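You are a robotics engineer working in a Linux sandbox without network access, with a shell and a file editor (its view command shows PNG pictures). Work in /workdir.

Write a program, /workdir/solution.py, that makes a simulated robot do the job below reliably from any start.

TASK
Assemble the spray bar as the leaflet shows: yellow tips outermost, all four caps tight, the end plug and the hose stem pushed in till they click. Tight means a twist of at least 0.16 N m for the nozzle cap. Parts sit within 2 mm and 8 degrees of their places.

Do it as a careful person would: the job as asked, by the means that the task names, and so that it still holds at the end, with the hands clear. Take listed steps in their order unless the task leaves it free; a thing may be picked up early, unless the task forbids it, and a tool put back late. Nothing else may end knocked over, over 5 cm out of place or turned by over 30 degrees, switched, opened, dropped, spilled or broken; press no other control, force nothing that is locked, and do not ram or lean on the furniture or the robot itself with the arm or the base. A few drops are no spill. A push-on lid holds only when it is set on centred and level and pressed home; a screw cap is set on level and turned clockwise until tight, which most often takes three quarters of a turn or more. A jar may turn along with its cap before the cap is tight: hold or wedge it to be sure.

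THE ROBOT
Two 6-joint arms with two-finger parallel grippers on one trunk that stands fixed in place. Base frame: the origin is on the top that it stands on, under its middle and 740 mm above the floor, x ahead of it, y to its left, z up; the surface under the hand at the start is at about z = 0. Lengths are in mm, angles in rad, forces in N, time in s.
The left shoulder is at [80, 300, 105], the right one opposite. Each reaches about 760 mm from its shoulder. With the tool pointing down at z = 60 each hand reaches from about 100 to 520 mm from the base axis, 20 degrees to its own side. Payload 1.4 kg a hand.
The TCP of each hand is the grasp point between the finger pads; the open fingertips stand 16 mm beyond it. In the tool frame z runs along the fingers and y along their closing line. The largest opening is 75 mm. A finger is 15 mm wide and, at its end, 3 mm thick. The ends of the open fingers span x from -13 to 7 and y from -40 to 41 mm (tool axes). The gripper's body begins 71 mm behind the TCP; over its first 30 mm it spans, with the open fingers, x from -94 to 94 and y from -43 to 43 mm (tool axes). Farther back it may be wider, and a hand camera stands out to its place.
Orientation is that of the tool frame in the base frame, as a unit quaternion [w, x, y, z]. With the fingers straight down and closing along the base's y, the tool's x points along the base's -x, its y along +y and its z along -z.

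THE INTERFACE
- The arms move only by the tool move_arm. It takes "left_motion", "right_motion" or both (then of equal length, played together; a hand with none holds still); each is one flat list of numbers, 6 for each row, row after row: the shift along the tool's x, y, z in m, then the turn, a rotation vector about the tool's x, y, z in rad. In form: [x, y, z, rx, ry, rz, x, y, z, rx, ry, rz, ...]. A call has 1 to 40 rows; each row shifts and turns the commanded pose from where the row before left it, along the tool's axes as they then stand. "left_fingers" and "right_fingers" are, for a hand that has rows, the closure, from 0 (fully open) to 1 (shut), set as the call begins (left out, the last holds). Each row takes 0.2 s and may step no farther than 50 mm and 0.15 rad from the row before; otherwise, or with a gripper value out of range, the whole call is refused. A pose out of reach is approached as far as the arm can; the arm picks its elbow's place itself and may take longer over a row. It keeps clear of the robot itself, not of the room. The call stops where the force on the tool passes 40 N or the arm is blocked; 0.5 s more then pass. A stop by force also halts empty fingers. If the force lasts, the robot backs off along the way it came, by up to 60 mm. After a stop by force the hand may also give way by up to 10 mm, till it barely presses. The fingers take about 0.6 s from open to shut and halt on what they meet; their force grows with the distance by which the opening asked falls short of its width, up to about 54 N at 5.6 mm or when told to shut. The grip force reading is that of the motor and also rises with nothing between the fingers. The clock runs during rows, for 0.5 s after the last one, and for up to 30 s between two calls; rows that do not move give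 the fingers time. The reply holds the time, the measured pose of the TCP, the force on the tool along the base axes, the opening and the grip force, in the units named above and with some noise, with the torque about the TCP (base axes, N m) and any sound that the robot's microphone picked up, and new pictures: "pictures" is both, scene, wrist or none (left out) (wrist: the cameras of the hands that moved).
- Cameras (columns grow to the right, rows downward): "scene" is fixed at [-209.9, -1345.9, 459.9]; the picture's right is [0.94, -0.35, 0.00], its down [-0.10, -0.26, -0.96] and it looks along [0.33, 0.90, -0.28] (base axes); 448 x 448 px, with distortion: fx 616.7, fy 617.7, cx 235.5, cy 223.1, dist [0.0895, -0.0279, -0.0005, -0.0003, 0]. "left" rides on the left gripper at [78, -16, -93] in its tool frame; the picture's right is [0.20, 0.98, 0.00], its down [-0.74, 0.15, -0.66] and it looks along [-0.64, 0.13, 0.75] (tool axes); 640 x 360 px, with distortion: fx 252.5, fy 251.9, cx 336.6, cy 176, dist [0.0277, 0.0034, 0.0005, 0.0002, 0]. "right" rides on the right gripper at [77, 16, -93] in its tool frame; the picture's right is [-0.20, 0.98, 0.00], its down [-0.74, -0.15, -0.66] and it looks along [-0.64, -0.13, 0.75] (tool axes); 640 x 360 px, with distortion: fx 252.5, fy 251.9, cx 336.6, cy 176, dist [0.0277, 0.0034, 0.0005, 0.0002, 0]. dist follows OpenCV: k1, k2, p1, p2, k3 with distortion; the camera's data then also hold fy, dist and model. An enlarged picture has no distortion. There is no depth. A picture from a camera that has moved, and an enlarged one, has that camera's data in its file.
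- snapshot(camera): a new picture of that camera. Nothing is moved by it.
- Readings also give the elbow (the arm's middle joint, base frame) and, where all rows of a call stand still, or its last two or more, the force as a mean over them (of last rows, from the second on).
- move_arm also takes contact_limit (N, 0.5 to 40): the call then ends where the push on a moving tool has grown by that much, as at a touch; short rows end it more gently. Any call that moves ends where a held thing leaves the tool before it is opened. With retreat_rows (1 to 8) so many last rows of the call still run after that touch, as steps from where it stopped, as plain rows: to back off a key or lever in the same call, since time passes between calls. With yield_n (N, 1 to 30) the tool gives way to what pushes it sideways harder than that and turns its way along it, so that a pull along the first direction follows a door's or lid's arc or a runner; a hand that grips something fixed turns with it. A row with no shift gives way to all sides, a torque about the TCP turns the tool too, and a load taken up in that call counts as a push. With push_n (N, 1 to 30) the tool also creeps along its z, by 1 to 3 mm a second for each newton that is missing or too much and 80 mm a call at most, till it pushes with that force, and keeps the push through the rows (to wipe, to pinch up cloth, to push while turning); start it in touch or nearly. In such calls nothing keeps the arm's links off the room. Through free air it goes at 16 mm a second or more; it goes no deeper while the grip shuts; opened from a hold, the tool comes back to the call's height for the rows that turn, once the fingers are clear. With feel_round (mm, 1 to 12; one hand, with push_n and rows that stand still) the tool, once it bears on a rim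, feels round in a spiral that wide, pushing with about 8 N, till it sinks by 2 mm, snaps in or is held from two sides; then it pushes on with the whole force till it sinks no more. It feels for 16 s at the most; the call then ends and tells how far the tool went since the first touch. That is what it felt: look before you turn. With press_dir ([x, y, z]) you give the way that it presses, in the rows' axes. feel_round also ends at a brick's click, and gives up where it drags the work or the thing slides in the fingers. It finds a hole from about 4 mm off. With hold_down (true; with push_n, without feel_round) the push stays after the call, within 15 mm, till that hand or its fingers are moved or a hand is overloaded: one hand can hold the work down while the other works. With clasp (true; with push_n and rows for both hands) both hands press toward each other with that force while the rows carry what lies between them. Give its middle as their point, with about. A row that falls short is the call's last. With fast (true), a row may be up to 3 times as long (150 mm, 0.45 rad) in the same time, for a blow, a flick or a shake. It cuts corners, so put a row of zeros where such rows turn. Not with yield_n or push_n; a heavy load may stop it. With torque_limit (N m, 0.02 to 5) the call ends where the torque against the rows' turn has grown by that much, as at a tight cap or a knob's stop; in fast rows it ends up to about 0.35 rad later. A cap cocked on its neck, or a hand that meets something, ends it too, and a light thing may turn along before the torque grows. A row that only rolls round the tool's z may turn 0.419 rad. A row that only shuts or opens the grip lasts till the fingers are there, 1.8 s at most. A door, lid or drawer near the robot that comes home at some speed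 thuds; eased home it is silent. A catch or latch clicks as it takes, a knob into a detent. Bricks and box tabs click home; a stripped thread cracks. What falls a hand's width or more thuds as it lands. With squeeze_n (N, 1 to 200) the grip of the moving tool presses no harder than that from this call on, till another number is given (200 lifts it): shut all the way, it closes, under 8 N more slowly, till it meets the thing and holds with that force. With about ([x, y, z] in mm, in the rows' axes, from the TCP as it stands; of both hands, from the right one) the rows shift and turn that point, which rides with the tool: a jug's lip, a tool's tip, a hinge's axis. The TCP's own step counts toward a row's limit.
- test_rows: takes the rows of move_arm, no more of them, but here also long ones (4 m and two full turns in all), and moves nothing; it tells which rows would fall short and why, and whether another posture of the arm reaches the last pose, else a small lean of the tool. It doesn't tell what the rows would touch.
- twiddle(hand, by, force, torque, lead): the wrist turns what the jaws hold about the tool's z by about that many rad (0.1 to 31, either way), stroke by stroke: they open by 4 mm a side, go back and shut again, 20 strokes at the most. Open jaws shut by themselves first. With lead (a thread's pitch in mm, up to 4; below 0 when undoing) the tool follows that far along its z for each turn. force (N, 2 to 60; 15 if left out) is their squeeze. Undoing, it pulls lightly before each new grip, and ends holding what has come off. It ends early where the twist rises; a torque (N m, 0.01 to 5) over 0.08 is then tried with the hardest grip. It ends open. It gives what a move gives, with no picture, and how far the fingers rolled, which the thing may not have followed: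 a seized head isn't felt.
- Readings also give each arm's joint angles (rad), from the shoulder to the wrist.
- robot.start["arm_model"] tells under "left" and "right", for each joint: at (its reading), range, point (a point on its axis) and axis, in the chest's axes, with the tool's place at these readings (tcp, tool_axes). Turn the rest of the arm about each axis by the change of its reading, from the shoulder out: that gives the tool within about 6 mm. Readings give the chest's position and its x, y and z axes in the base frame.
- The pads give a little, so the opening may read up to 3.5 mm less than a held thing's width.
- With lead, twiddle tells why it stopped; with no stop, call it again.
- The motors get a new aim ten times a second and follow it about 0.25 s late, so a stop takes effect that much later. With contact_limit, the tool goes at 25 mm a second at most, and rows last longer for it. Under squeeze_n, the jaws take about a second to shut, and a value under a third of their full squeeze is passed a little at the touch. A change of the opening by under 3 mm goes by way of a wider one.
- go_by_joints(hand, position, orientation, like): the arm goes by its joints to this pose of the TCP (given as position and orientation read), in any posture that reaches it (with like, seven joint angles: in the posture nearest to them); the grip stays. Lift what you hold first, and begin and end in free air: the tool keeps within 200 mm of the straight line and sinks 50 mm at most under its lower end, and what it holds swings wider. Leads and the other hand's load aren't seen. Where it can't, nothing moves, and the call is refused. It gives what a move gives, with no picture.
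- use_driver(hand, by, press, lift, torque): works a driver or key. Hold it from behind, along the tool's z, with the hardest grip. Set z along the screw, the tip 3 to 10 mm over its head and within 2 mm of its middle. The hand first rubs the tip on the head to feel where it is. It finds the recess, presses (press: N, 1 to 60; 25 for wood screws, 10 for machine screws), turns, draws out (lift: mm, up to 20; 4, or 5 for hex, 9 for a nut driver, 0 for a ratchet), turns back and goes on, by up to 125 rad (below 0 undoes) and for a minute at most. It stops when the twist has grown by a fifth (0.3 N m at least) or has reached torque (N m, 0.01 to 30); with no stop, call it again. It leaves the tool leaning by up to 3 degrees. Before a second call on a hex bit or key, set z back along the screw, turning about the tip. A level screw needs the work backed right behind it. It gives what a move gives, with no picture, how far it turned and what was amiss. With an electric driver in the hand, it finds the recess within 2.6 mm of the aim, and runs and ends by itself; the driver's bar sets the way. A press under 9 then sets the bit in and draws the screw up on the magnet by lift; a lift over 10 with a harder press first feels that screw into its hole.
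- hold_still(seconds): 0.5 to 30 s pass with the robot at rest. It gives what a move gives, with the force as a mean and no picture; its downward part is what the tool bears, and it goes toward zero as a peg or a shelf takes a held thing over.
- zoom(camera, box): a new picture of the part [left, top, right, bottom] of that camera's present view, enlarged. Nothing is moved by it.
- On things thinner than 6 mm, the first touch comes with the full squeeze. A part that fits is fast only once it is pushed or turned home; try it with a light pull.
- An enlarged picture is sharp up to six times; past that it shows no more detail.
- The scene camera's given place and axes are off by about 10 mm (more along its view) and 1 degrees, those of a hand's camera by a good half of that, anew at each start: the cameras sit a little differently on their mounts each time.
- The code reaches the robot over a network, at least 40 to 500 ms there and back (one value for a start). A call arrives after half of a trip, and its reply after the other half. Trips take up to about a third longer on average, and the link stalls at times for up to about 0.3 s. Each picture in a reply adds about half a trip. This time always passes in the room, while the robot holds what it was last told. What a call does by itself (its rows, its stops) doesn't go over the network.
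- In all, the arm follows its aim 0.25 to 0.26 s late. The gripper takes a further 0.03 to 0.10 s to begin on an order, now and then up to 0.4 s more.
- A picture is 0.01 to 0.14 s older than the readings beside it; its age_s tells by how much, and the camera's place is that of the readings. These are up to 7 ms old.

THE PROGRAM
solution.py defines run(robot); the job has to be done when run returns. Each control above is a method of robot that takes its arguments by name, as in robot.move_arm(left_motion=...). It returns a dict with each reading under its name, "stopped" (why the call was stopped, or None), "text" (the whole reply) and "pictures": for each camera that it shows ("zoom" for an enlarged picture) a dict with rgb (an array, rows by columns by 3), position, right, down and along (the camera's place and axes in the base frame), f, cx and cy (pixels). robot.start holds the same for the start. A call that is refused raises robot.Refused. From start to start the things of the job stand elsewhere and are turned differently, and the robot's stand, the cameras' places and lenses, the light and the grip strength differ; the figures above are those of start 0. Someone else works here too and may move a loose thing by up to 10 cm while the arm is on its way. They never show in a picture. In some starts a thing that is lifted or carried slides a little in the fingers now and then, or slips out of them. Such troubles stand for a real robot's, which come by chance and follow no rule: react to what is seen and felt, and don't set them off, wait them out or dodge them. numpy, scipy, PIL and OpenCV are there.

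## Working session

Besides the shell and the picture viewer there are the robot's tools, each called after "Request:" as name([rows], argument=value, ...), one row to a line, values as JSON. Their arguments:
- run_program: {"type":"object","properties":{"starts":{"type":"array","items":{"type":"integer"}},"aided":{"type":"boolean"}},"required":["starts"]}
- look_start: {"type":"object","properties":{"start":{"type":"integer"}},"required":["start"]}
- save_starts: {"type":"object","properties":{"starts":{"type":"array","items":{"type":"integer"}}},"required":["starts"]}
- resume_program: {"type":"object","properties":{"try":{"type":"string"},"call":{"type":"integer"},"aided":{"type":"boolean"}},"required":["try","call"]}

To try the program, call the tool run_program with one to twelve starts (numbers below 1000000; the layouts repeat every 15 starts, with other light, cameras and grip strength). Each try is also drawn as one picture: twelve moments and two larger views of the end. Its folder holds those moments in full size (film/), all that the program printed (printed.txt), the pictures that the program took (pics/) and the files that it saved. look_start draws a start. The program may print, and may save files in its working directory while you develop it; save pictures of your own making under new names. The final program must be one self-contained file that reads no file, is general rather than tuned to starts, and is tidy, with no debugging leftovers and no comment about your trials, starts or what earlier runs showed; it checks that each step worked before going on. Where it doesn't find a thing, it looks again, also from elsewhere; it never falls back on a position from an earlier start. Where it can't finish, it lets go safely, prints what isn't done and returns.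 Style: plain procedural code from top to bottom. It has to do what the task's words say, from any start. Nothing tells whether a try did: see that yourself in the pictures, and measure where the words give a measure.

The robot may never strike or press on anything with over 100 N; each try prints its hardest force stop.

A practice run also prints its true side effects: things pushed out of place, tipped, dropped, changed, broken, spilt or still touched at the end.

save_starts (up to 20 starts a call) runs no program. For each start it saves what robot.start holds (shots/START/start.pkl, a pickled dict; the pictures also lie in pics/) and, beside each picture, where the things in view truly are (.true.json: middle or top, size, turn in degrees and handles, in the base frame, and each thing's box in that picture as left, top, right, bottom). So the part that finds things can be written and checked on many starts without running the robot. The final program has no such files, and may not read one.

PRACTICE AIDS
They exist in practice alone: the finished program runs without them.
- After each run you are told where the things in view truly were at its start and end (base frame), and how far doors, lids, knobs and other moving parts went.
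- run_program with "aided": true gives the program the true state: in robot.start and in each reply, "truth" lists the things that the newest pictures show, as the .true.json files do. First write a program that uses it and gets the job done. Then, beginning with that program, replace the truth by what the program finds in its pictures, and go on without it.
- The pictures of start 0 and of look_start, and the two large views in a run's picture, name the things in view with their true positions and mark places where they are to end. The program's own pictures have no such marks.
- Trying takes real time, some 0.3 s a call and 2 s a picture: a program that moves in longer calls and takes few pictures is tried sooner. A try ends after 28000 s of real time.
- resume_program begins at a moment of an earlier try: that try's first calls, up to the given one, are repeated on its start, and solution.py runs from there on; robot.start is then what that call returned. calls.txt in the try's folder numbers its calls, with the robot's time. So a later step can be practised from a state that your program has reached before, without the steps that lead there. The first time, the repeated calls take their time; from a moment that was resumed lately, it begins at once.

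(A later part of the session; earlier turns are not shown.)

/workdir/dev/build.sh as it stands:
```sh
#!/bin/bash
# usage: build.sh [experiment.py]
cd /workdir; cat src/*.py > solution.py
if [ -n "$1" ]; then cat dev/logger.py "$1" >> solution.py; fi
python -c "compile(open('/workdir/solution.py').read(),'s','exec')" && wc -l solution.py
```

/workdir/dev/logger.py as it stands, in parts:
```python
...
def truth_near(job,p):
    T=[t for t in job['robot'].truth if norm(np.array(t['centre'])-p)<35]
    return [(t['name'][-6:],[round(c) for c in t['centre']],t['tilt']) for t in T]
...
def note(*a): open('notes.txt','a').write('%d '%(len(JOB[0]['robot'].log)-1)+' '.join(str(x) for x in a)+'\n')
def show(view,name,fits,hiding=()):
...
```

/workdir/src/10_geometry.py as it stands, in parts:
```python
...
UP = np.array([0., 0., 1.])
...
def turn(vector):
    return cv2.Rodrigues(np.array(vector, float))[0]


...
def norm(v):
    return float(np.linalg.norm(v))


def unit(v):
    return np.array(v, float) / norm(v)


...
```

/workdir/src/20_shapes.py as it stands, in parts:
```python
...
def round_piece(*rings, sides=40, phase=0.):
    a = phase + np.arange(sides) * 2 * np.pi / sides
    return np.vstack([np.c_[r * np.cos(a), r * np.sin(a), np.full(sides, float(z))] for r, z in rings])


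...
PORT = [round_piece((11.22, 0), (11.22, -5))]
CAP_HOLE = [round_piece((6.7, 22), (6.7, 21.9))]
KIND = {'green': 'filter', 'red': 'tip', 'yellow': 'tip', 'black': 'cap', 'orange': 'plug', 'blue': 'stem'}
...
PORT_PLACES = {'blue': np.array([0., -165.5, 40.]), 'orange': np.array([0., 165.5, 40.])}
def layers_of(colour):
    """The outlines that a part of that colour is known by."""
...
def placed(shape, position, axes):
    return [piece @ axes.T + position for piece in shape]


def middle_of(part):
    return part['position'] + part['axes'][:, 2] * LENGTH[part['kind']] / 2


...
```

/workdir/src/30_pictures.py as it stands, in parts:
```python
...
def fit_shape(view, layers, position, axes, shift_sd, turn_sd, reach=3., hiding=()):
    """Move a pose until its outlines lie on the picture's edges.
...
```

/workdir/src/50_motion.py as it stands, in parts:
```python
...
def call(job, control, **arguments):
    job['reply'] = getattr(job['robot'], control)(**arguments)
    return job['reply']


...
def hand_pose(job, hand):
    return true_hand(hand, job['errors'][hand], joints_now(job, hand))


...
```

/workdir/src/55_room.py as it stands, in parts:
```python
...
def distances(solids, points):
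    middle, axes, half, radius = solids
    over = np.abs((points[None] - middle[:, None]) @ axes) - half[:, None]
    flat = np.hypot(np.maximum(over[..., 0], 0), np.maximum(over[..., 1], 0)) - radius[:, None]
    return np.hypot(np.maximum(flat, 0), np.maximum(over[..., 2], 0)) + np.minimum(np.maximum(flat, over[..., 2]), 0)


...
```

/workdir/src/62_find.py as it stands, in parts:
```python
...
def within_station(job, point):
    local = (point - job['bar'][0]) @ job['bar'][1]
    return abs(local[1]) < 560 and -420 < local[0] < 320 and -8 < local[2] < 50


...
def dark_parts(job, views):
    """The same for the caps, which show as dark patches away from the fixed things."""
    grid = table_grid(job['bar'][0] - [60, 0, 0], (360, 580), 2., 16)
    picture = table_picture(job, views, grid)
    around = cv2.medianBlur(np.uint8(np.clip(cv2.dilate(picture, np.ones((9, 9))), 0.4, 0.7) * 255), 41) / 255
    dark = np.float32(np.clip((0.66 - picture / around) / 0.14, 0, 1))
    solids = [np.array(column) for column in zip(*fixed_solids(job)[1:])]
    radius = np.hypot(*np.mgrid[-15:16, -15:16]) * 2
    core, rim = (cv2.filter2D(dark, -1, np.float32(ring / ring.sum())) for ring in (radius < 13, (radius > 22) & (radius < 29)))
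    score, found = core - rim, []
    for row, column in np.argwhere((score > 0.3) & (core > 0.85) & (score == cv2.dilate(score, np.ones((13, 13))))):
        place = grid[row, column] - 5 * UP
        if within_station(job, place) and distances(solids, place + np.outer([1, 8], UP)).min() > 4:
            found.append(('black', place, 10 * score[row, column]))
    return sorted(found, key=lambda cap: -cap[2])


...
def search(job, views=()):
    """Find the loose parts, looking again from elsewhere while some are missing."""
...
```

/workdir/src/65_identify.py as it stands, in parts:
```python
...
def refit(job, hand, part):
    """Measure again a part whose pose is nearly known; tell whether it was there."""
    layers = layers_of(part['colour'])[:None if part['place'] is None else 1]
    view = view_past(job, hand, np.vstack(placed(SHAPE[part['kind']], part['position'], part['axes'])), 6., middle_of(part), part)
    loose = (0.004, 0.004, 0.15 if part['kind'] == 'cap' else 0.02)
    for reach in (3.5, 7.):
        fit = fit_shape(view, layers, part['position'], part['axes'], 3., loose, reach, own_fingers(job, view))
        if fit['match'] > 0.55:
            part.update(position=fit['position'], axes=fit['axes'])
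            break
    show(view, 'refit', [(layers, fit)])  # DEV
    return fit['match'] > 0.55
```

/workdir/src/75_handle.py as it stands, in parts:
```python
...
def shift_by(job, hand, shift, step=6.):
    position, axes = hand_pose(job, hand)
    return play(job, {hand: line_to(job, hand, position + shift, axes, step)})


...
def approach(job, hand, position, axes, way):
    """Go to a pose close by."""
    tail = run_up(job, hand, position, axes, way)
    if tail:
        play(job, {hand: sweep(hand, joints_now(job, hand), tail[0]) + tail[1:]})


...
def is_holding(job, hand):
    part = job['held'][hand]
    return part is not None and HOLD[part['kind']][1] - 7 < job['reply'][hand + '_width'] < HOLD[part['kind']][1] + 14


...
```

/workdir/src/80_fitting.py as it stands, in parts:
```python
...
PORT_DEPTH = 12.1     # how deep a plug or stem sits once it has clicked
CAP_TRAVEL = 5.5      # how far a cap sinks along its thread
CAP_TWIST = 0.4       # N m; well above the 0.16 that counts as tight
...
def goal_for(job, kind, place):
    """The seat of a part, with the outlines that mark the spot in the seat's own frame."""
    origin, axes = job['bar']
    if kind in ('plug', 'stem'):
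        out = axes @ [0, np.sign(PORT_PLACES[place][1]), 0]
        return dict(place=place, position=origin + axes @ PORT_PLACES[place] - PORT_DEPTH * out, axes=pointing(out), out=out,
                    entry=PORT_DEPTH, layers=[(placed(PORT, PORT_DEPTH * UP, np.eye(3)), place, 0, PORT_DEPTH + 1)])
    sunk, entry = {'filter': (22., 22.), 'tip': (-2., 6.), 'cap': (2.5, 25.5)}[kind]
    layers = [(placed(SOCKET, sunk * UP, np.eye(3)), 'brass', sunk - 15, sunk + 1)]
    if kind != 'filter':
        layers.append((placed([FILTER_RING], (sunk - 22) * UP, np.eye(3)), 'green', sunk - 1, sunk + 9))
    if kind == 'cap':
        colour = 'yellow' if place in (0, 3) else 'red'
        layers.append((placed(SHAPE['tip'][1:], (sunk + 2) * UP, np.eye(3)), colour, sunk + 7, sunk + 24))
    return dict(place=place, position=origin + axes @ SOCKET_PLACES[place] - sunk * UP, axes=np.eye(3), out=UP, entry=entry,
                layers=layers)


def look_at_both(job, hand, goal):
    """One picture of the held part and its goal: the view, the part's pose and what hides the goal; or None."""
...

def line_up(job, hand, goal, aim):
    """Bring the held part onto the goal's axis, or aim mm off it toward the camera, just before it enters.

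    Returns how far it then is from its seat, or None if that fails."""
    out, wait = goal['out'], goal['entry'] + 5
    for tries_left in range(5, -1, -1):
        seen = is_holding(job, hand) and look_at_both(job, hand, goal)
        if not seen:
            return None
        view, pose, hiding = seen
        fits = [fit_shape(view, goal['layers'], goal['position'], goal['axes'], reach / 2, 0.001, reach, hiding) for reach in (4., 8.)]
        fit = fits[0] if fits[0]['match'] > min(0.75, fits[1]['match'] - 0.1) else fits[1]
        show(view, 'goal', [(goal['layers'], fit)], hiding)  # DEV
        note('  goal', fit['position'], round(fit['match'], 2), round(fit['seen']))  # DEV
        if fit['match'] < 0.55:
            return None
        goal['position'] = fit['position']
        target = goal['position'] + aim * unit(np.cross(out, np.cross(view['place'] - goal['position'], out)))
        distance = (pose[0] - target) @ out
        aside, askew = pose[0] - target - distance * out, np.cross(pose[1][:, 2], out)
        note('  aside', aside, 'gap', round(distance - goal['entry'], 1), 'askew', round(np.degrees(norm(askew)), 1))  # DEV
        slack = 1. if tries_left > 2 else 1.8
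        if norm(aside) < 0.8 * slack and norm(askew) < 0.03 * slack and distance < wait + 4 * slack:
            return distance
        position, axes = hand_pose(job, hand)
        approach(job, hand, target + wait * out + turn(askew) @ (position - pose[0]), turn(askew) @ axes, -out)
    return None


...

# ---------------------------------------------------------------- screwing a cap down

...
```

View /tmp/a.png

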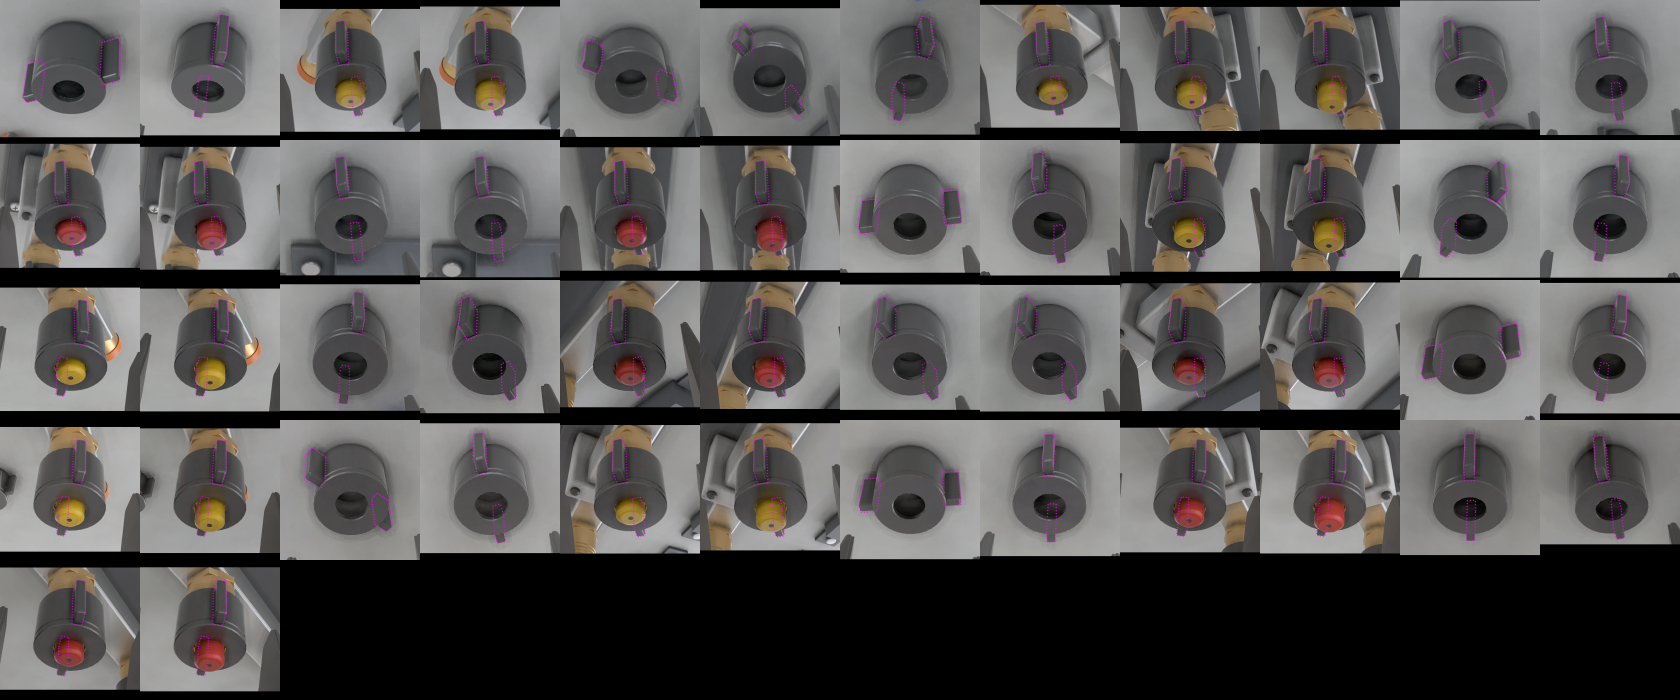

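```bash
cd /workdir; python - <<'E'
def sub(f,a,b,n=1):
    s=open(f).read(); assert s.count(a)>=1,(f,a); open(f,'w').write(s.replace(a,b) if n==0 else s.replace(a,b,n))
f='src/80_fitting.py'
s=open(f).read()
a=s.index("def line_up"); b=s.index("# ---------------------------------------------------------------- screwing")
s=s[:a]+'''def fit_goal(view, goal, position, shift_sd, reach, hiding):
    """Find the seat in a view; seen from the bar's side, a port's ring is partly behind its own pipe."""
    layers = goal['layers']
    if goal['place'] in PORT_PLACES and (view['place'] - position) @ goal['out'] < PORT_DEPTH - 5:
        layers = layers + [(placed(PORT_PIPE, PORT_DEPTH * UP, np.eye(3)), 'brass', 1, 0)]
    fit = fit_shape(view, layers, position, goal['axes'], shift_sd, 0.001, reach, hiding)
    show(view, 'goal', [(layers, fit)], hiding)  # DEV
    return fit


def is_clear(fit):
    return fit['match'] > 0.6 and fit['seen'] > 12


def line_up(job, hand, goal, aim):
    """Bring the held part onto the goal's axis, or aim mm off it toward the camera, just before it enters.

    Returns how far it then is from its seat, or None if that fails."""
    out, wait = goal['out'], goal['entry'] + 5
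    for tries_left in range(5, -1, -1):
        seen = is_holding(job, hand) and look_at_both(job, hand, goal)
        if not seen:
            return None
        view, pose, hiding = seen
        fit = fit_goal(view, goal, goal['position'], 2., 4., hiding)
        if fit['match'] < 0.8 and not goal['seen']:
            wider = fit_goal(view, goal, goal['position'], 4., 8., hiding)
            fit = wider if wider['match'] > fit['match'] + 0.1 else fit
        note('  goal', fit['position'], round(fit['match'], 2), round(fit['seen']))  # DEV
        if is_clear(fit):
            goal.update(position=fit['position'], seen=True)
        if not goal['seen'] and tries_left < 5:
            return None
        target = goal['position'] + aim * unit(np.cross(out, np.cross(view['place'] - goal['position'], out)))
        distance = (pose[0] - target) @ out
        aside, askew = pose[0] - target - distance * out, np.cross(pose[1][:, 2], out)
        note('  aside', aside, 'gap', round(distance - goal['entry'], 1), 'askew', round(np.degrees(norm(askew)), 1))  # DEV
        slack = 1. if tries_left > 2 else 1.8
        if goal['seen'] and norm(aside) < 0.8 * slack and norm(askew) < 0.03 * slack and distance < wait + 4 * slack:
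            return distance
        position, axes = hand_pose(job, hand)
        ahead = target + (wait if goal['seen'] else wait + 6) * out
        approach(job, hand, ahead + turn(askew) @ (position - pose[0]), turn(askew) @ axes, -out)
    return None


def set_in(job, hand, goal, distance):
    """Lower the lined-up part into its socket; if it doesn't get there, lift it again. Tells whether it is down."""
    start = hand_pose(job, hand)[0]
    shift_by(job, hand, -(distance + 2) * UP, 2.5)
    left = distance - (start - hand_pose(job, hand)[0])[2]
    note('  set in', round(left, 1), job['reply'][hand + '_force'])  # DEV
    if 1.2 < left < goal['entry'] - 2 and not job['reply']['stopped']:
        shift_by(job, hand, -(left + 2) * UP, 2.5)
        left = distance - (start - hand_pose(job, hand)[0])[2]
        note('  set in', round(left, 1), job['reply'][hand + '_force'])  # DEV
    if left > 3 and is_holding(job, hand):
        shift_by(job, hand, (distance + 2) * UP, 4.)
    return left <= 3 and is_holding(job, hand)


def press(job, hand, way, force, rows):
    """Bring the hand's push along a way to that force; returns what was heard meanwhile."""
    along = (way @ hand_pose(job, hand)[1]).tolist()
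    reply = call(job, 'move_arm', **{hand + '_motion': [0.] * 6 * rows}, push_n=force, press_dir=along)
    note('  press', force, hand_pose(job, hand)[0], reply[hand + '_force'])  # DEV
    return reply['text']


def port_gap(job, hand, goal):
    """How far the held plug or stem still stands out from its seat, by its place against the port's ring."""
    seen = look_at_both(job, hand, goal)
    if not seen:
        return np.inf
    view, pose, hiding = seen
    fit = fit_goal(view, goal, pose[0] - goal['out'], 0.3 + 3 * np.abs(goal['out']), 3., hiding)
    note('  port gap', pose[0] - fit['position'], round(fit['match'], 2))  # DEV
    return (pose[0] - fit['position']) @ goal['out'] if is_clear(fit) else np.inf


def click_in(job, hand, goal, distance):
    """Push the lined-up plug or stem in till it clicks; if it doesn't, draw it out again. Tells whether it clicked."""
    out, start = goal['out'], hand_pose(job, hand)[0]
    home = CLICK in shift_by(job, hand, -(distance - 1) * out, 2.5)['text']
    for force in (7, 10, 14):
        if not home and is_holding(job, hand):
            home = CLICK in press(job, hand, -out, force, 8)
    if not is_holding(job, hand):
        return False
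    home = home or port_gap(job, hand, goal) < 0.8
    if UNCLICK in press(job, hand, -out, 1, 14):
        home = CLICK in press(job, hand, -out, 8, 10)
        home = UNCLICK not in press(job, hand, -out, 2.5, 10) and home
    if not home:
        shift_by(job, hand, ((start - hand_pose(job, hand)[0]) @ out + 4) * out, 3.)
    return home and is_holding(job, hand)


def insert(job, hand, goal):
    """Bring the held part into its seat, with new tries a little to either side; tell whether it is in."""
    for aim in (0., 1.3, -1.3):
        distance = line_up(job, hand, goal, aim)
        if distance is None:
            return False
        if (click_in if goal['place'] in PORT_PLACES else set_in)(job, hand, goal, distance):
            return True
    return False


def is_seated(job, hand, part, goal):
    """Whether the part, let go, is seen in its seat."""
    found = refit(job, hand, part)
    note('  seated', found, part['position'] - goal['position'], truth_near(job, middle_of(part)))  # DEV
    return found and norm(part['position'] - goal['position']) < 5 and (part['position'] - goal['position']) @ goal['out'] < 3


'''+s[b:]
s=s.replace("CAP_TRAVEL = 5.5 ","CLICK, UNCLICK = 'snap', 'pop'\nCAP_TRAVEL = 5.5 ")
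s=s.replace("entry=PORT_DEPTH, layers","seen=False, entry=PORT_DEPTH, layers").replace("entry=entry,\n                layers=layers)","entry=entry,\n                seen=False, layers=layers)")
open(f,'w').write(s)
sub('src/20_shapes.py',"CAP_HOLE =","PORT_PIPE = [round_piece((10.2, -5), (10.2, -16))]\nCAP_HOLE =")
sub('src/65_identify.py',"""    layers = layers_of(part['colour'])[:None if part['place'] is None else 1]
""","""    layers = layers_of(part['colour'])
    if part['place'] is not None:
        shape, colour, _, high = layers[0]
        layers = [(shape, colour, {'tip': 5, 'plug': 13, 'stem': 13}.get(part['kind'], 0), high)]
""")
sub('src/62_find.py',"""        if within_station(job, place) and distances(solids, place + np.outer([1, 8], UP)).min() > 4:""",
"""        if (within_station(job, place) and distances(solids, place + np.outer([1, 8], UP)).min() > 4
                and all(norm(place - other) > 20 for _, other, _ in found)):""")
E
dev/build.sh dev/full.py
```

```text
1967 solution.py
```

Request:
run_program(starts=[1,5,7,8,12,13], aided=true)

```text
start 1: the program ran to its end; ended at 1268 s after 467 calls; force stops 0; side effects: none; picture: runs/016_start1/film.png
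truly, at the start (base frame, mm): tip filter middle [73.0, 42.0, 15.0], turned 158.0 degrees; spray tip middle [197.0, -638.0, 11.0], turned 121.0 degrees; tip filter middle [148.0, -98.0, 15.0], turned 42.0 degrees; spray tip middle [119.0, -432.0, 11.0], turned 53.0 degrees; tip filter middle [167.0, -220.0, 15.0], turned 161.0 degrees; spray tip middle [435.0, -458.0, 11.0], turned -99.0 degrees; tip filter middle [137.0, 26.0, 15.0], turned 61.0 degrees; spray tip middle [148.0, -379.0, 11.0], turned 140.0 degrees; nozzle cap middle [264.0, -109.0, 11.0], turned 123.0 degrees; nozzle cap middle [420.0, -145.0, 11.0], turned -117.0 degrees; nozzle cap middle [433.0, -379.0, 11.0], turned -11.0 degrees; nozzle cap middle [396.0, -509.0, 11.0], turned 155.0 degrees; end plug middle [334.0, -21.0, 10.0], turned -111.0 degrees; hose stem middle [309.0, -577.0, 10.0], turned 139.0 degrees; spray bar leaflet middle [582.0, -248.0, 133.0], turned -88.0 degrees
truly, at the end (base frame, mm): tip filter middle [340.0, -221.0, 69.0], turned -58.0 degrees; spray tip middle [340.0, -377.0, 89.0], turned 167.0 degrees; spray tip middle [340.0, -221.0, 89.0], turned -83.0 degrees; spray tip middle [340.0, -299.0, 89.0], turned -143.0 degrees; spray tip middle [339.0, -143.0, 89.0], turned 6.0 degrees; nozzle cap middle [340.0, -221.0, 79.0], turned 150.0 degrees; nozzle cap middle [340.0, -143.0, 79.0], turned 179.0 degrees; nozzle cap middle [340.0, -299.0, 79.0], turned 116.0 degrees; nozzle cap middle [340.0, -377.0, 79.0], turned 180.0 degrees; end plug middle [340.0, -90.0, 40.0], turned 1.0 degrees; hose stem middle [340.0, -439.0, 40.0], turned 1.0 degrees; spray bar leaflet middle [586.0, -247.0, 133.0], turned -87.0 degrees
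The spray bar is assembled.

start 5: the program ran to its end; ended at 2565 s after 819 calls; force stops 0; side effects: none; picture: runs/016_start5/film.png
truly, at the start (base frame, mm): tip filter middle [283.0, -178.0, 15.0], turned 16.0 degrees; spray tip middle [466.0, -374.0, 11.0], turned 168.0 degrees; tip filter middle [301.0, 173.0, 15.0], turned -90.0 degrees; spray tip middle [188.0, -450.0, 11.0], turned 45.0 degrees; tip filter middle [142.0, 15.0, 15.0], turned -43.0 degrees; spray tip middle [75.0, -456.0, 11.0], turned 68.0 degrees; tip filter middle [160.0, -29.0, 15.0], turned 101.0 degrees; spray tip middle [421.0, -500.0, 11.0], turned -72.0 degrees; nozzle cap middle [234.0, 248.0, 11.0], turned -126.0 degrees; nozzle cap middle [452.0, -49.0, 11.0], turned 178.0 degrees; nozzle cap middle [379.0, -430.0, 11.0], turned -93.0 degrees; nozzle cap middle [440.0, -126.0, 11.0], turned 109.0 degrees; end plug middle [464.0, 121.0, 10.0], turned -116.0 degrees; hose stem middle [290.0, -477.0, 10.0], turned 118.0 degrees; spray bar leaflet middle [606.0, -246.0, 133.0], turned -88.0 degrees
truly, at the end (base frame, mm): spray tip middle [341.0, -43.0, 89.0], turned -145.0 degrees; spray tip middle [340.0, -121.0, 89.0], turned 150.0 degrees; spray tip middle [340.0, -199.0, 89.0], turned -110.0 degrees; tip filter middle [340.0, -199.0, 69.0], turned -36.0 degrees; spray tip middle [340.0, -277.0, 89.0], turned -42.0 degrees; nozzle cap middle [340.0, -43.0, 79.0], turned 138.0 degrees; nozzle cap middle [340.0, -121.0, 79.0], turned -124.0 degrees; nozzle cap middle [340.0, -277.0, 79.0], turned -2.0 degrees; nozzle cap middle [340.0, -199.0, 79.0], turned 29.0 degrees; end plug middle [340.0, 10.0, 40.0], turned 180.0 degrees; hose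 stem middle [340.0, -339.0, 40.0], turned 2.0 degrees; spray bar leaflet middle [606.0, -246.0, 133.0], turned -88.0 degrees
The spray bar is assembled.

start 7: the program ran to its end; ended at 2531 s after 724 calls; force stops 0; side effects: none; picture: runs/016_start7/film.png
truly, at the start (base frame, mm): tip filter middle [463.0, -80.0, 15.0], turned -7.0 degrees; spray tip middle [430.0, -232.0, 11.0], turned 43.0 degrees; tip filter middle [274.0, -59.0, 15.0], turned -130.0 degrees; spray tip middle [248.0, 107.0, 11.0], turned 116.0 degrees; tip filter middle [127.0, -110.0, 15.0], turned -11.0 degrees; spray tip middle [293.0, -123.0, 11.0], turned -55.0 degrees; tip filter middle [122.0, 49.0, 15.0], turned -163.0 degrees; spray tip middle [61.0, -151.0, 11.0], turned 108.0 degrees; nozzle cap middle [462.0, 285.0, 11.0], turned -74.0 degrees; nozzle cap middle [163.0, -37.0, 11.0], turned 130.0 degrees; end plug middle [242.0, 258.0, 10.0], turned -88.0 degrees; hose stem middle [510.0, -279.0, 10.0], turned 162.0 degrees; spray bar leaflet middle [610.0, -17.0, 133.0], turned -92.0 degrees
truly, at the end (base frame, mm): spray tip middle [339.0, -177.0, 89.0], turned -135.0 degrees; spray tip middle [340.0, -21.0, 89.0], turned -153.0 degrees; spray tip middle [340.0, -99.0, 89.0], turned 62.0 degrees; spray tip middle [340.0, 57.0, 89.0], turned 19.0 degrees; nozzle cap middle [340.0, 57.0, 79.0], turned -45.0 degrees; nozzle cap middle [340.0, -99.0, 79.0], turned 136.0 degrees; nozzle cap middle [340.0, -177.0, 79.0], turned -47.0 degrees; nozzle cap middle [340.0, -21.0, 79.0], turned 121.0 degrees; end plug middle [340.0, 110.0, 40.0], turned 180.0 degrees; hose stem middle [340.0, -239.0, 40.0], turned 1.0 degrees; clear strainer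 dome middle [230.0, -760.0, 29.0], turned -90.0 degrees; blue ring nut middle [320.0, -740.0, 9.0], turned -90.0 degrees; clogged screen middle [410.0, -740.0, 25.0], turned -90.0 degrees
The spray bar is assembled.

start 8: the program ran to its end; ended at 2768 s after 846 calls; force stops 0; side effects: none; picture: runs/016_start8/film.png
truly, at the start (base frame, mm): tip filter middle [184.0, -193.0, 7.0], turned 115.0 degrees; tip filter middle [382.0, 28.0, 15.0], turned 156.0 degrees; spray tip middle [135.0, -60.0, 11.0], turned -100.0 degrees; tip filter middle [278.0, -143.0, 15.0], turned -84.0 degrees; spray tip middle [415.0, -98.0, 11.0], turned 131.0 degrees; tip filter middle [380.0, -352.0, 15.0], turned 16.0 degrees; spray tip middle [405.0, -230.0, 11.0], turned -157.0 degrees; nozzle cap middle [520.0, 98.0, 11.0], turned -179.0 degrees; nozzle cap middle [287.0, -13.0, 11.0], turned -161.0 degrees; nozzle cap middle [348.0, -463.0, 11.0], turned 77.0 degrees; nozzle cap middle [45.0, -450.0, 11.0], turned 123.0 degrees; end plug middle [268.0, 127.0, 10.0], turned -92.0 degrees; spray bar leaflet middle [581.0, -223.0, 133.0], turned -96.0 degrees
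truly, at the end (base frame, mm): spray tip middle [340.0, -327.0, 89.0], turned 82.0 degrees; spray tip middle [340.0, -170.0, 89.0], turned -99.0 degrees; tip filter middle [340.0, -171.0, 69.0], turned -144.0 degrees; spray tip middle [340.0, -249.0, 89.0], turned -155.0 degrees; spray tip middle [340.0, -93.0, 89.0], turned -112.0 degrees; nozzle cap middle [520.0, 98.0, 11.0], turned -179.0 degrees; nozzle cap middle [340.0, -93.0, 79.0], turned -152.0 degrees; nozzle cap middle [340.0, -327.0, 79.0], turned -16.0 degrees; nozzle cap middle [340.0, -249.0, 79.0], turned -155.0 degrees; end plug middle [268.0, 127.0, 10.0], turned -92.0 degrees; hose stem middle [292.0, -549.0, 10.0], turned 166.0 degrees; spray bar leaflet middle [581.0, -223.0, 133.0], turned -96.0 degrees
Not done: black cap at 2; orange plug at orange; blue stem at blue

start 12: the program ran to its end; ended at 1219 s after 421 calls; force stops 0; side effects: none; picture: runs/016_start12/film.png
truly, at the start (base frame, mm): tip filter middle [282.0, 205.0, 15.0], turned -30.0 degrees; spray tip middle [229.0, -93.0, 15.0], turned -100.0 degrees; tip filter middle [274.0, 151.0, 15.0], turned -1.0 degrees; spray tip middle [138.0, -21.0, 11.0], turned 13.0 degrees; tip filter middle [165.0, 46.0, 15.0], turned -36.0 degrees; spray tip middle [402.0, 64.0, 11.0], turned -60.0 degrees; tip filter middle [454.0, -49.0, 15.0], turned 133.0 degrees; spray tip middle [161.0, 250.0, 11.0], turned -22.0 degrees; nozzle cap middle [435.0, 326.0, 11.0], turned -106.0 degrees; nozzle cap middle [440.0, 135.0, 11.0], turned 101.0 degrees; nozzle cap middle [94.0, -115.0, 11.0], turned 40.0 degrees; nozzle cap middle [312.0, -189.0, 11.0], turned -147.0 degrees; end plug middle [355.0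, 340.0, 10.0], turned -130.0 degrees; hose stem middle [315.0, -64.0, 10.0], turned 168.0 degrees; clogged screen middle [410.0, -540.0, 25.0], turned -90.0 degrees; spray bar leaflet middle [603.0, 121.0, 133.0], turned -88.0 degrees
truly, at the end (base frame, mm): tip filter middle [340.0, 179.0, 69.0], turned 30.0 degrees; spray tip middle [340.0, 23.0, 89.0], turned -98.0 degrees; tip filter middle [340.0, 257.0, 69.0], turned 103.0 degrees; spray tip middle [340.0, 101.0, 89.0], turned -17.0 degrees; tip filter middle [340.0, 101.0, 69.0], turned 99.0 degrees; spray tip middle [340.0, 179.0, 89.0], turned -14.0 degrees; tip filter middle [340.0, 23.0, 69.0], turned 178.0 degrees; spray tip middle [340.0, 257.0, 89.0], turned 82.0 degrees; nozzle cap middle [340.0, 257.0, 79.0], turned -164.0 degrees; nozzle cap middle [340.0, 179.0, 79.0], turned -150.0 degrees; nozzle cap middle [340.0, 101.0, 79.0], turned 61.0 degrees; nozzle cap middle [340.0, 23.0, 79.0], turned -95.0 degrees; end plug middle [340.0, 310.0, 40.0], turned 180.0 degrees; hose stem middle [340.0, -39.0, 40.0], turned 1.0 degrees; clear strainer dome middle [230.0, -560.0, 29.0], turned -90.0 degrees; blue ring nut middle [320.0, -540.0, 9.0], turned -90.0 degrees
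The spray bar is assembled.

start 13: the program ran to its end; ended at 1488 s after 390 calls; force stops 0; side effects: none; picture: runs/016_start13/film.png
truly, at the start (base frame, mm): spray tip middle [250.0, 34.0, 11.0], turned 143.0 degrees; tip filter middle [318.0, -131.0, 21.0], turned -137.0 degrees; spray tip middle [283.0, -90.0, 11.0], turned 69.0 degrees; tip filter middle [280.0, -203.0, 15.0], turned -91.0 degrees; spray tip middle [165.0, -345.0, 11.0], turned -158.0 degrees; tip filter middle [313.0, 11.0, 15.0], turned 157.0 degrees; spray tip middle [441.0, -335.0, 11.0], turned 58.0 degrees; nozzle cap middle [369.0, 31.0, 11.0], turned -109.0 degrees; nozzle cap middle [278.0, -397.0, 11.0], turned -99.0 degrees; nozzle cap middle [127.0, -531.0, 11.0], turned 147.0 degrees; end plug middle [416.0, 160.0, 10.0], turned -79.0 degrees; hose stem middle [413.0, -416.0, 10.0], turned 135.0 degrees; spray bar leaflet middle [579.0, -75.0, 133.0], turned -94.0 degrees
truly, at the end (base frame, mm): tip filter middle [340.0, -43.0, 69.0], turned 83.0 degrees; spray tip middle [250.0, 34.0, 11.0], turned 143.0 degrees; tip filter middle [318.0, -131.0, 21.0], turned -137.0 degrees; spray tip middle [283.0, -90.0, 11.0], turned 69.0 degrees; tip filter middle [340.0, -199.0, 69.0], turned -136.0 degrees; spray tip middle [165.0, -345.0, 11.0], turned -158.0 degrees; tip filter middle [340.0, -121.0, 69.0], turned 155.0 degrees; spray tip middle [441.0, -335.0, 11.0], turned 58.0 degrees; nozzle cap middle [320.0, 151.0, 11.0], turned 48.0 degrees; nozzle cap middle [369.0, 31.0, 11.0], turned -109.0 degrees; nozzle cap middle [278.0, -397.0, 11.0], turned -99.0 degrees; nozzle cap middle [127.0, -531.0, 11.0], turned 147.0 degrees; end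 plug middle [416.0, 160.0, 10.0], turned -79.0 degrees; hose stem middle [413.0, -416.0, 10.0], turned 135.0 degrees
Not done: green filter at 0; yellow tip at 0; yellow tip at 3; red tip at 1; red tip at 2; black cap at 0; black cap at 1; black cap at 2; black cap at 3; orange plug at orange; blue stem at blue
```

```bash
cd /workdir; cat > dev/d.py <<'E'
import sys,glob,re
for a in sys.argv[1:]:
  for d in sorted(glob.glob('/workdir/runs/'+a)):
    print('=====',d.split('/')[-1]); N=open(d+'/notes.txt').read().split('\n'); plan=None; ex=None; out=[]
    for l in N:
        l=re.sub(r'array\(|\s+(?=\])|(?<=\[)\s+','',l); l=re.sub(r'\s+',' ',l).replace('])',']').replace('., ',',').replace(', ',',')
        odd=False
        if 'PLAN' in l: plan=l; ex=None; odd=bool(re.search(r",None,|\((9|\d\d)\.\d,'",l)); 
        if 'examined' in l: ex=l
        if re.search('MISS|LOST|NOT|laid|left the|thud|pop|crack|blocked|force on|reach|cap done False|regrip False|seated False|Refus|WARN',l): odd=True
        m=re.search(r'set in (\S+)',l)
        if m and float(m.group(1))>3: odd=True
        m=re.search(r' held \[(.*?)\] \[(.*?)\] (\S+)',l)
        if m and (max(abs(float(x)) for x in m.group(1).split())>3 or max(abs(float(x)) for x in m.group(2).split()[:2])>4 or float(m.group(3))<0.6): odd=True
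        if 'press 14' in l: odd=True
        if odd:
            if plan and plan!=l: out.append(plan)
            if ex: out.append(ex)
            plan=ex=None; out.append(l)
    lim=int(__import__('os').environ.get('N',40))
    print('\n'.join(x[:170] for x in out[:lim]))
    if len(out)>lim: print('...',len(out)-lim,'more')
E
python dev/d.py '016_start1' 016_start12 016_start5; N=24 python dev/d.py 016_start7 016_start13;  N=50 python dev/d.py 016_start8
```

```text
===== 016_start1
20 PLAN green [72.3 43.8 0.] [0. 0. 1.] (7.6,'right',6.02,-0.2,3,[339.1,-139.3,54.]) 1.9
22 examined ([71.9,44.6,-0.6],[0,0,1.],0.97) [('filter',[73,42,15],0)]
24 MISS
24 PLAN green [71.9 44.6 -0.6] [0. 0. 1.] (10.0,'right',6.02,-0.2,3,[339.1,-139.3,54.]) 2.0
26 examined None []
26 MISS
26 LOST green None
69 PLAN green [119.7 -44.9 3.8] [-0.7 0.7 0.2] (5.4,'right',3.14,-1.71,None,[182.8,52.6,5.1]) 14.3
72 examined ([121.6,-45.4,4.],[-0.7,0.7,0.2],1.0) [('filter',[112,-38,7],81)]
84 laid down [183.5 53.7 3.3] [-0.9 0.5 0.2]
345 PLAN black [321.7 -364.3 0.] [0. 0. 1.] None 1.9
347 examined ([317.7,-362.2,9.1],[-0,0,1.],0.37) []
347 MISS
347 LOST black None
===== 016_start12
178 PLAN black [318. -191.4 -1.1] [0. 0. 1.] (2.4,'right',0.0,0.3,0,[347.8,15.3,73.5]) 0.4
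180 examined ([317.6,-191.5,-1.],[0,0,1.],0.9) [('le cap',[312,-189,11],0)]
194 >> ['right hand out of reach,approached as far as the arm can: row 7 (row 7: joint 4 at its end (1 is at the shoulder); short by 5.0 m']
229 PLAN black [103.9 -120.9 0.2] [0. 0. 1.] (3.3,'right',0.0,0.3,1,[348.1,93.3,73.5]) 1.4
232 examined ([102. ,-117.6,-0.6],[0,0,1.],0.89) [('le cap',[94,-115,11],0)]
248 >> ['right hand out of reach,approached as far as the arm can: row 3 (row 3: joint 4 at its end (1 is at the shoulder); short by 6.0 m']
===== 016_start5
176 PLAN black [234.8 249.9 -0.6] [0. -0. 1.] (2.9,'left',0.0,0.3,3,[341.5,-39.9,73.5]) 0.4
178 examined ([233.6,251.7,-0.9],[0,0,1.],0.91) [('le cap',[234,248,11],0)]
194 >> ['left hand out of reach,approached as far as the arm can: row 3 (row 3: joint 4 at its end (1 is at the shoulder); short by 6.0 mm']
331 PLAN black [438.9 -124.9 0.] [0. 0. 1.] (1.6,'right',5.24,0.15,1,[343.4,-195.9,73.5]) 1.0
333 examined ([441.4,-129.1,-7.1],[0,-0,1.],0.31) [('le cap',[440,-126,11],0)]
333 MISS
333 LOST black None
354 PLAN black [322.9 -48.9 0.] [0. 0. 1.] None 4.0
356 examined ([328.3,-49. ,-4.4],[-0,-0,1.],0.37) []
356 MISS
356 LOST black None
377 PLAN black [324.9 -264.9 0.] [0. 0. 1.] None 2.4
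379 examined ([335.9,-262.2,-15.5],[0,0,1.],0.35) []
379 MISS
379 LOST black None
400 PLAN black [322.9 -106.9 0.] [0. 0. 1.] None 2.7
402 examined ([332. ,-105. ,-9.8],[-0,0,1.],0.34) []
402 MISS
402 LOST black None
423 PLAN black [364.9 -256.9 0.] [0. 0. 1.] None 1.6
425 examined ([361.2,-246.6,-14.4],[-0,0,1.],0.39) []
425 MISS
425 LOST black None
446 PLAN black [50.9 -380.9 0.] [0. 0. 1.] (5.8,'right',3.67,-0.2,1,[343.4,-195.9,73.5]) 0.6
447 >> ['stops so far: 1',"stopped in row 19 (right hand): the arm was blocked (arm near the robot's body); the commanded pose is now the measured one"]
448 examined ([49.9,-382.2,-2.8],[0,0,1.],0.35) []
448 MISS
448 LOST black stopped in row 19 (right hand): the arm was blocked (arm near the robot's body); the commanded pose is now the measured one
469 PLAN black [322.9 -172.9 0.] [0. 0. 1.] None 1.7
471 examined ([331.6,-171.7,-8.9],[-0,-0,1.],0.35) []
471 MISS
471 LOST black None
492 PLAN black [40.9 381.1 0.] [0. 0. 1.] None 1.8
492 LOST black None
512 PLAN black [86.9 231.1 0.] [0. 0. 1.] None 2.3
512 LOST black None
532 PLAN black [82.9 381.1 0.] [0. 0. 1.] None 1.7
532 LOST black None
552 PLAN black [88.9 -386.9 0.] [0. 0. 1.] (5.7,'right',3.93,-0.2,1,[343.4,-195.9,73.5]) 0.5
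553 >> ["right hand out of reach,approached as far as the arm can: row 16 (row 16: the arm would meet the robot's body; short by 7.0 mm an",'stops so far: 1']
... 28 more
===== 016_start7
168 PLAN black [497.6 -406.8 0.] [0. 0. 1.] (2.3,'right',5.24,0.15,0,[331.6,-175.8,73.5]) 1.4
170 examined ([499.8,-408.3,-5.4],[0,-0,1.],0.45) [('le cap',[510,-412,11],0)]
170 MISS
170 LOST black None
285 PLAN black [311.6 -106.8 0.] [0. 0. 1.] None 2.1
287 examined ([318. ,-107.7,-7.],[-0,-0,1.],0.43) []
287 MISS
287 LOST black None
308 PLAN black [313.6 -162.8 0.] [0. 0. 1.] None 2.4
310 examined ([319.2,-162.7,-8.3],[-0,0,1.],0.32) []
310 MISS
310 LOST black None
331 PLAN black [313.6 51.2 0.] [0. 0. 1.] None 4.8
333 examined ([316.3,51.6,-4.3],[-0,-0,1.],0.41) []
333 MISS
333 LOST black None
354 PLAN black [311.6 -14.8 0.] [0. 0. 1.] None 3.3
356 examined ([320.8,-10.8,-13.9],[-0,0,1.],0.4) []
356 MISS
356 LOST black None
377 PLAN black [35.6 -378.8 0.] [0. 0. 1.] (5.9,'right',3.4,-0.2,1,[331.6,-97.8,73.5]) 0.4
378 >> ["right hand out of reach,approached as far as the arm can: row 21 (row 21: the arm would meet the robot's body; short by 4.0 mm an"]
379 examined ([37.3,-378.7,6.1],[-0,-0,1.],0.37) []
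379 MISS
... 32 more
===== 016_start13
79 PLAN green [319.8 -129.7 0.] [0. 0. 1.] (12.1,'right',0.0,0.6,0,[343.4,-275.7,54.]) 3.4
81 PLAN green [319.9 -128.2 6.1] [0. 0. 1.] (9.2,'left',3.14,-0.2,None,[130,-140,-0.]) 7.3
85 examined None [('filter',[318,-131,21],0)]
85 MISS
85 LOST green None
107 PLAN green [319.7 -129. 0.] [0. 0. 1.] (11.2,'right',0.0,0.6,0,[343.4,-275.7,54.]) 2.5
109 PLAN green [319.6 -128.3 6.2] [0. -0. 1.] (12.0,'left',3.14,-0.2,None,[130,-140,-0.]) 6.2
113 examined None [('filter',[318,-131,21],0)]
113 MISS
113 LOST green None
135 PLAN green [319.9 -129.8 0.] [0. 0. 1.] (12.3,'right',0.0,0.6,0,[343.4,-275.7,54.]) 3.7
137 PLAN green [320.1 -128.2 6.4] [0. 0. 1.] (15.2,'left',3.14,-0.2,None,[130,-140,-0.]) 9.0
141 examined None [('filter',[318,-131,21],0)]
141 MISS
141 LOST green None
163 PLAN green [319.7 -129.8 0.] [0. 0. 1.] (12.0,'right',0.0,0.6,0,[343.4,-275.7,54.]) 3.9
165 PLAN green [320.1 -128.2 6.2] [0. 0. 1.] (18.2,'left',3.14,-0.2,None,[130,-140,-0.]) 8.5
169 examined None [('filter',[318,-131,21],0)]
169 MISS
169 LOST green None
191 PLAN green [319.8 -129.3 0.] [0. 0. 1.] (11.7,'right',0.0,0.6,0,[343.4,-275.7,54.]) 3.2
193 PLAN green [319.9 -128.1 6.1] [0. 0. 1.] (21.0,'left',3.14,-0.2,None,[130,-140,-0.]) 8.3
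197 examined None [('filter',[318,-131,21],0)]
197 MISS
... 32 more
===== 016_start8
76 PLAN green [192.3 -180.5 5.4] [-0.6 -0.8 0.2] (4.5,'left',0.26,1.75,None,[290. ,74.8,5.1]) 11.9
79 PLAN green [191.4 -185.7 11.6] [-0.6 -0.8 0.2] (4.3,'left',0.0,1.75,None,[290. ,74.8,5.1]) 11.7
81 examined ([190.8,-184.6,11.8],[-0.6,-0.8,0.2],0.8) [('filter',[184,-193,7],81)]
89 held [1. 0.2 -2.8] [0.2 0.3 -0.2] 0.59 14
93 laid down [289.6 74.5 5.7] [0. -1. 0.2]
93 PLAN green [289.6 74.5 5.7] [0. -1. 0.2] (4.8,'right',3.14,-1.06,1,[338.3,-248. ,54.]) 0.8
96 examined ([287.6,78.8,4.4],[0. ,-1. ,0.2],1.0) [('filter',[290,62,7],81)]
106 held [-10.6 -1.2 10.4] [0.5 -5.7 3.4] 0.9 32
113 set in 7.1 [-0.7,-0.2,3.5]
114 set in 5.7 [-0.9,-0.9,5.6]
123 set in 10.6 [0.7,-1.1,5.2]
124 set in 7.9 [0.6,-2.7,7.7]
131 set in 6.5 [-1.1,-0.8,3.4]
132 set in 5.1 [-2.5,-2.2,8.8]
133 MISS
141 laid down [282.2 -392.5 3.2] [0.5 0.9 0.2]
141 PLAN green [282.2 -392.5 3.2] [0.5 0.9 0.2] (4.9,'right',0.0,-1.71,None,[142.8,-132.6,5.1]) 8.6
143 PLAN green [280.3 -382. 6.] [0.5 0.8 0.1] (4.9,'right',2.88,-1.52,None,[142.8,-132.6,5.1]) 10.6
145 examined ([280.5,-381.8,5.8],[0.5,0.8,0.1],1.0) [('filter',[291,-371,7],81)]
157 laid down [142.9 -133. 7.4] [-0.9 -0.5 0.2]
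159 PLAN green [143.4 -132.2 7.1] [-0.9 -0.5 0.2] (4.5,'right',3.14,-0.86,1,[338.3,-248. ,54.]) 1.5
161 examined ([142.9,-132. ,7.],[-0.9,-0.5,0.2],1.0) [('filter',[130,-140,7],81)]
169 held [-5.4 -1.5 6.8] [-1.5 0.9 -0.4] 0.87 35
171 MISS
178 laid down [289.8 -379.7 -1.7] [-0. 0. 1.]
204 PLAN yellow [136.8 -383.3 12.6] [1. 0.2 -0.2] (5.5,'right',0.0,1.31,0,[338.2,-326. ,78.]) 0.8
206 examined ([136.2,-382.5,13.3],[1. ,0.1,-0.3],1.0) [('ay tip',[149,-383,8],104)]
217 set in 3.8 [-1.7,-0.6,2.8]
218 set in 3.2 [-5.4,1.7,6.2]
280 PLAN black [514.3 99. 0.] [0. 0. 1.] (3.1,'left',5.76,0.45,3,[338.5,-92. ,73.5]) 0.9
283 examined ([523.4,96. ,-7.8],[-0,0,1.],0.41) [('le cap',[520,98,11],0)]
283 MISS
283 LOST black None
350 PLAN black [48.3 -447. 0.] [0. 0. 1.] (2.6,'right',3.93,0.15,1,[338.3,-248. ,73.5]) 1.7
352 examined ([49.4,-447.2,0.7],[-0,0,1.],0.47) [('le cap',[45,-450,11],0)]
352 MISS
352 LOST black None
417 PLAN black [320.3 -319. 0.] [0. 0. 1.] None 1.4
419 examined ([325.2,-321.1,-5.7],[-0,0,1.],0.37) []
419 MISS
419 LOST black None
440 PLAN black [320.3 -103. 0.] [0. 0. 1.] None 2.9
442 examined ([316.1,-103.7,8.3],[-0,-0,1.],0.5) []
442 MISS
442 LOST black None
463 PLAN black [82.3 -379. 0.] [0. 0. 1.] (6.8,'right',3.93,-0.2,2,[338.4,-170. ,73.5]) 1.9
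464 >> ["right hand out of reach,approached as far as the arm can: row 15 (row 15: the arm would meet the robot's body; short by 6.0 mm an"]
465 examined ([81.8,-380.5,-6.2],[0,-0,1.],0.37) []
465 MISS
465 LOST black None
... 53 more
```

```bash
cd /workdir; cat > dev/m.py <<'E'
import sys,glob,cv2,numpy as np
# m.py cols run:sel,sel run:sel ...   (sel = call number, call range a-b, or name; 'n.name' for both)
n=int(sys.argv[1]); sel=[]
for arg in sys.argv[2:]:
    run,what=arg.split(':'); fs=sorted(glob.glob(glob.glob('/workdir/runs/'+run)[0]+'/dbg_*.jpg'))
    for a in what.split(','):
        num,_,name=a.partition('.') if a[0].isdigit() else ('0-9999','',a)
        lo,_,hi=num.partition('-')
        sel+=[f for f in fs if int(lo)<=int(f.split('dbg_')[1].split('_')[1])<=int(hi or lo) and name in f.split('dbg_')[1]]
w=min(1500//n,500); h=w*9//16
ims=[cv2.resize(cv2.imread(f),(w,h),interpolation=cv2.INTER_AREA) for f in sel]
while len(ims)%n: ims.append(np.zeros((h,w,3),np.uint8))
cv2.imwrite('/tmp/m.png',np.vstack([np.hstack(ims[i:i+n]) for i in range(0,len(ims),n)])); print(len(sel))
E
python dev/m.py 4 016_start5:333,356 016_start7:170 016_start8:283,352,89.held,96,103-106,112,122,169.held,171,216 016_start13:81,85; sed -n '/^96 /,/^133 /p' runs/016_start8/notes.txt | cut -c1-120 | head -24; grep -n "black [0-9]" runs/016_start1/notes.txt | sed 's/array//g;s/  */ /g' | cut -c1-330
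```

```text
21
96  examined (array([287.6,  78.8,   4.4]), array([ 0. , -1. ,  0.2]), 1.0) [('filter', [290, 62, 7], 81)]
98   pick miss [0.4 1.1 2.4]
100   at grip [ 0.6 -0.6 -2. ]
102   at grip [ 1.  -0.4 -0. ]
103   gripped 16.2 26.8 [-5.  -0.  11.9]
106   held [-10.6  -1.2  10.4] [ 0.5 -5.7  3.4] 0.9 32
106   goal [ 337.6 -246.5   54.1] 0.95 15
106   aside [ 2.4 -0.4  0. ] gap 5.4 askew 6.5
108   held [-0.8  0.1 -0. ] [ 0.4 -1.9  0.2] 0.84 33
108   goal [ 337.4 -246.3   54.2] 0.94 15
108   aside [ 0.  -0.6  0. ] gap 3.7 askew 1.9
110   held [ 0.1  0.2 -0.9] [ 0.4 -1.2 -1.4] 0.86 33
110   goal [ 337.2 -246.2   54.2] 0.89 15
110   aside [-0.9 -0.3  0. ] gap 6.2 askew 1.2
112   held [ 0.2  0.2 -1.2] [ 0.5 -1.4 -0.3] 0.9 35
112   goal [ 337.3 -246.1   54.2] 0.94 15
112   aside [-0.9  0.6  0. ] gap 6.2 askew 1.6
113   set in 7.1 [-0.7, -0.2, 3.5]
114   set in 5.7 [-0.9, -0.9, 5.6]
116   held [ 0.2  0.4 -1. ] [ 0.8 -1.1  0.4] 0.92 35
116   goal [ 337.3 -246.1   54.2] 0.0 0
116   aside [ 1.  -1.7  0. ] gap -2.9 askew 2.4
118   held [ 0.3  0.3 -1. ] [ 0.5 -1.   0.2] 0.94 36
118   goal [ 337.4 -246.2   54. ] 0.95 16
4:20 black 4 [(([ 396., -504., 11.]), 10.0), (([ 432., -374., 11.]), 10.0), (([ 418., -146., 11.]), 9.9), (([ 260., -106., 11.]), 9.0), (([ 322., -364., 11.]), 8.4), (([ 320., -292., 11.]), 7.6), (([ 46., -380., 11.]), 7.1), (([ 86., -380., 11.]), 6.8), (([ 84., -230., 11.]), 6.4), (([ 48., 220., 11.]), 6.0), (([ 90., 236., 11.]
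17:47 black 4 [(([ 396., -504., 11.]), 10.0), (([ 418., -144., 11.]), 10.0), (([ 432., -374., 11.]), 10.0), (([ 322., -364., 11.]), 8.7), (([ 256., -108., 11.]), 8.1), (([ 84., -378., 11.]), 7.1), (([ 318., -218., 11.]), 7.0), (([ 320., -298., 11.]), 6.7), (([ 44., -380., 11.]), 6.5), (([ 88., -230., 11.]), 6.5), (([ 50., 220., 
254:368 black 1 [(([ 258., -108., 11.]), 8.8), (([ 360., -362., 11.]), 7.5), (([ 322., -292., 11.]), 7.4), (([ 46., -378., 11.]), 7.1), (([ 320., -232., 11.]), 6.7), (([ 318., -208., 11.]), 6.5), (([ 86., -378., 11.]), 6.3), (([ 88., 232., 11.]), 6.2), (([ 50., 222., 11.]), 5.5), (([ 16., -276., 11.]), 5.1), (([ 88., -222., 11.]
```

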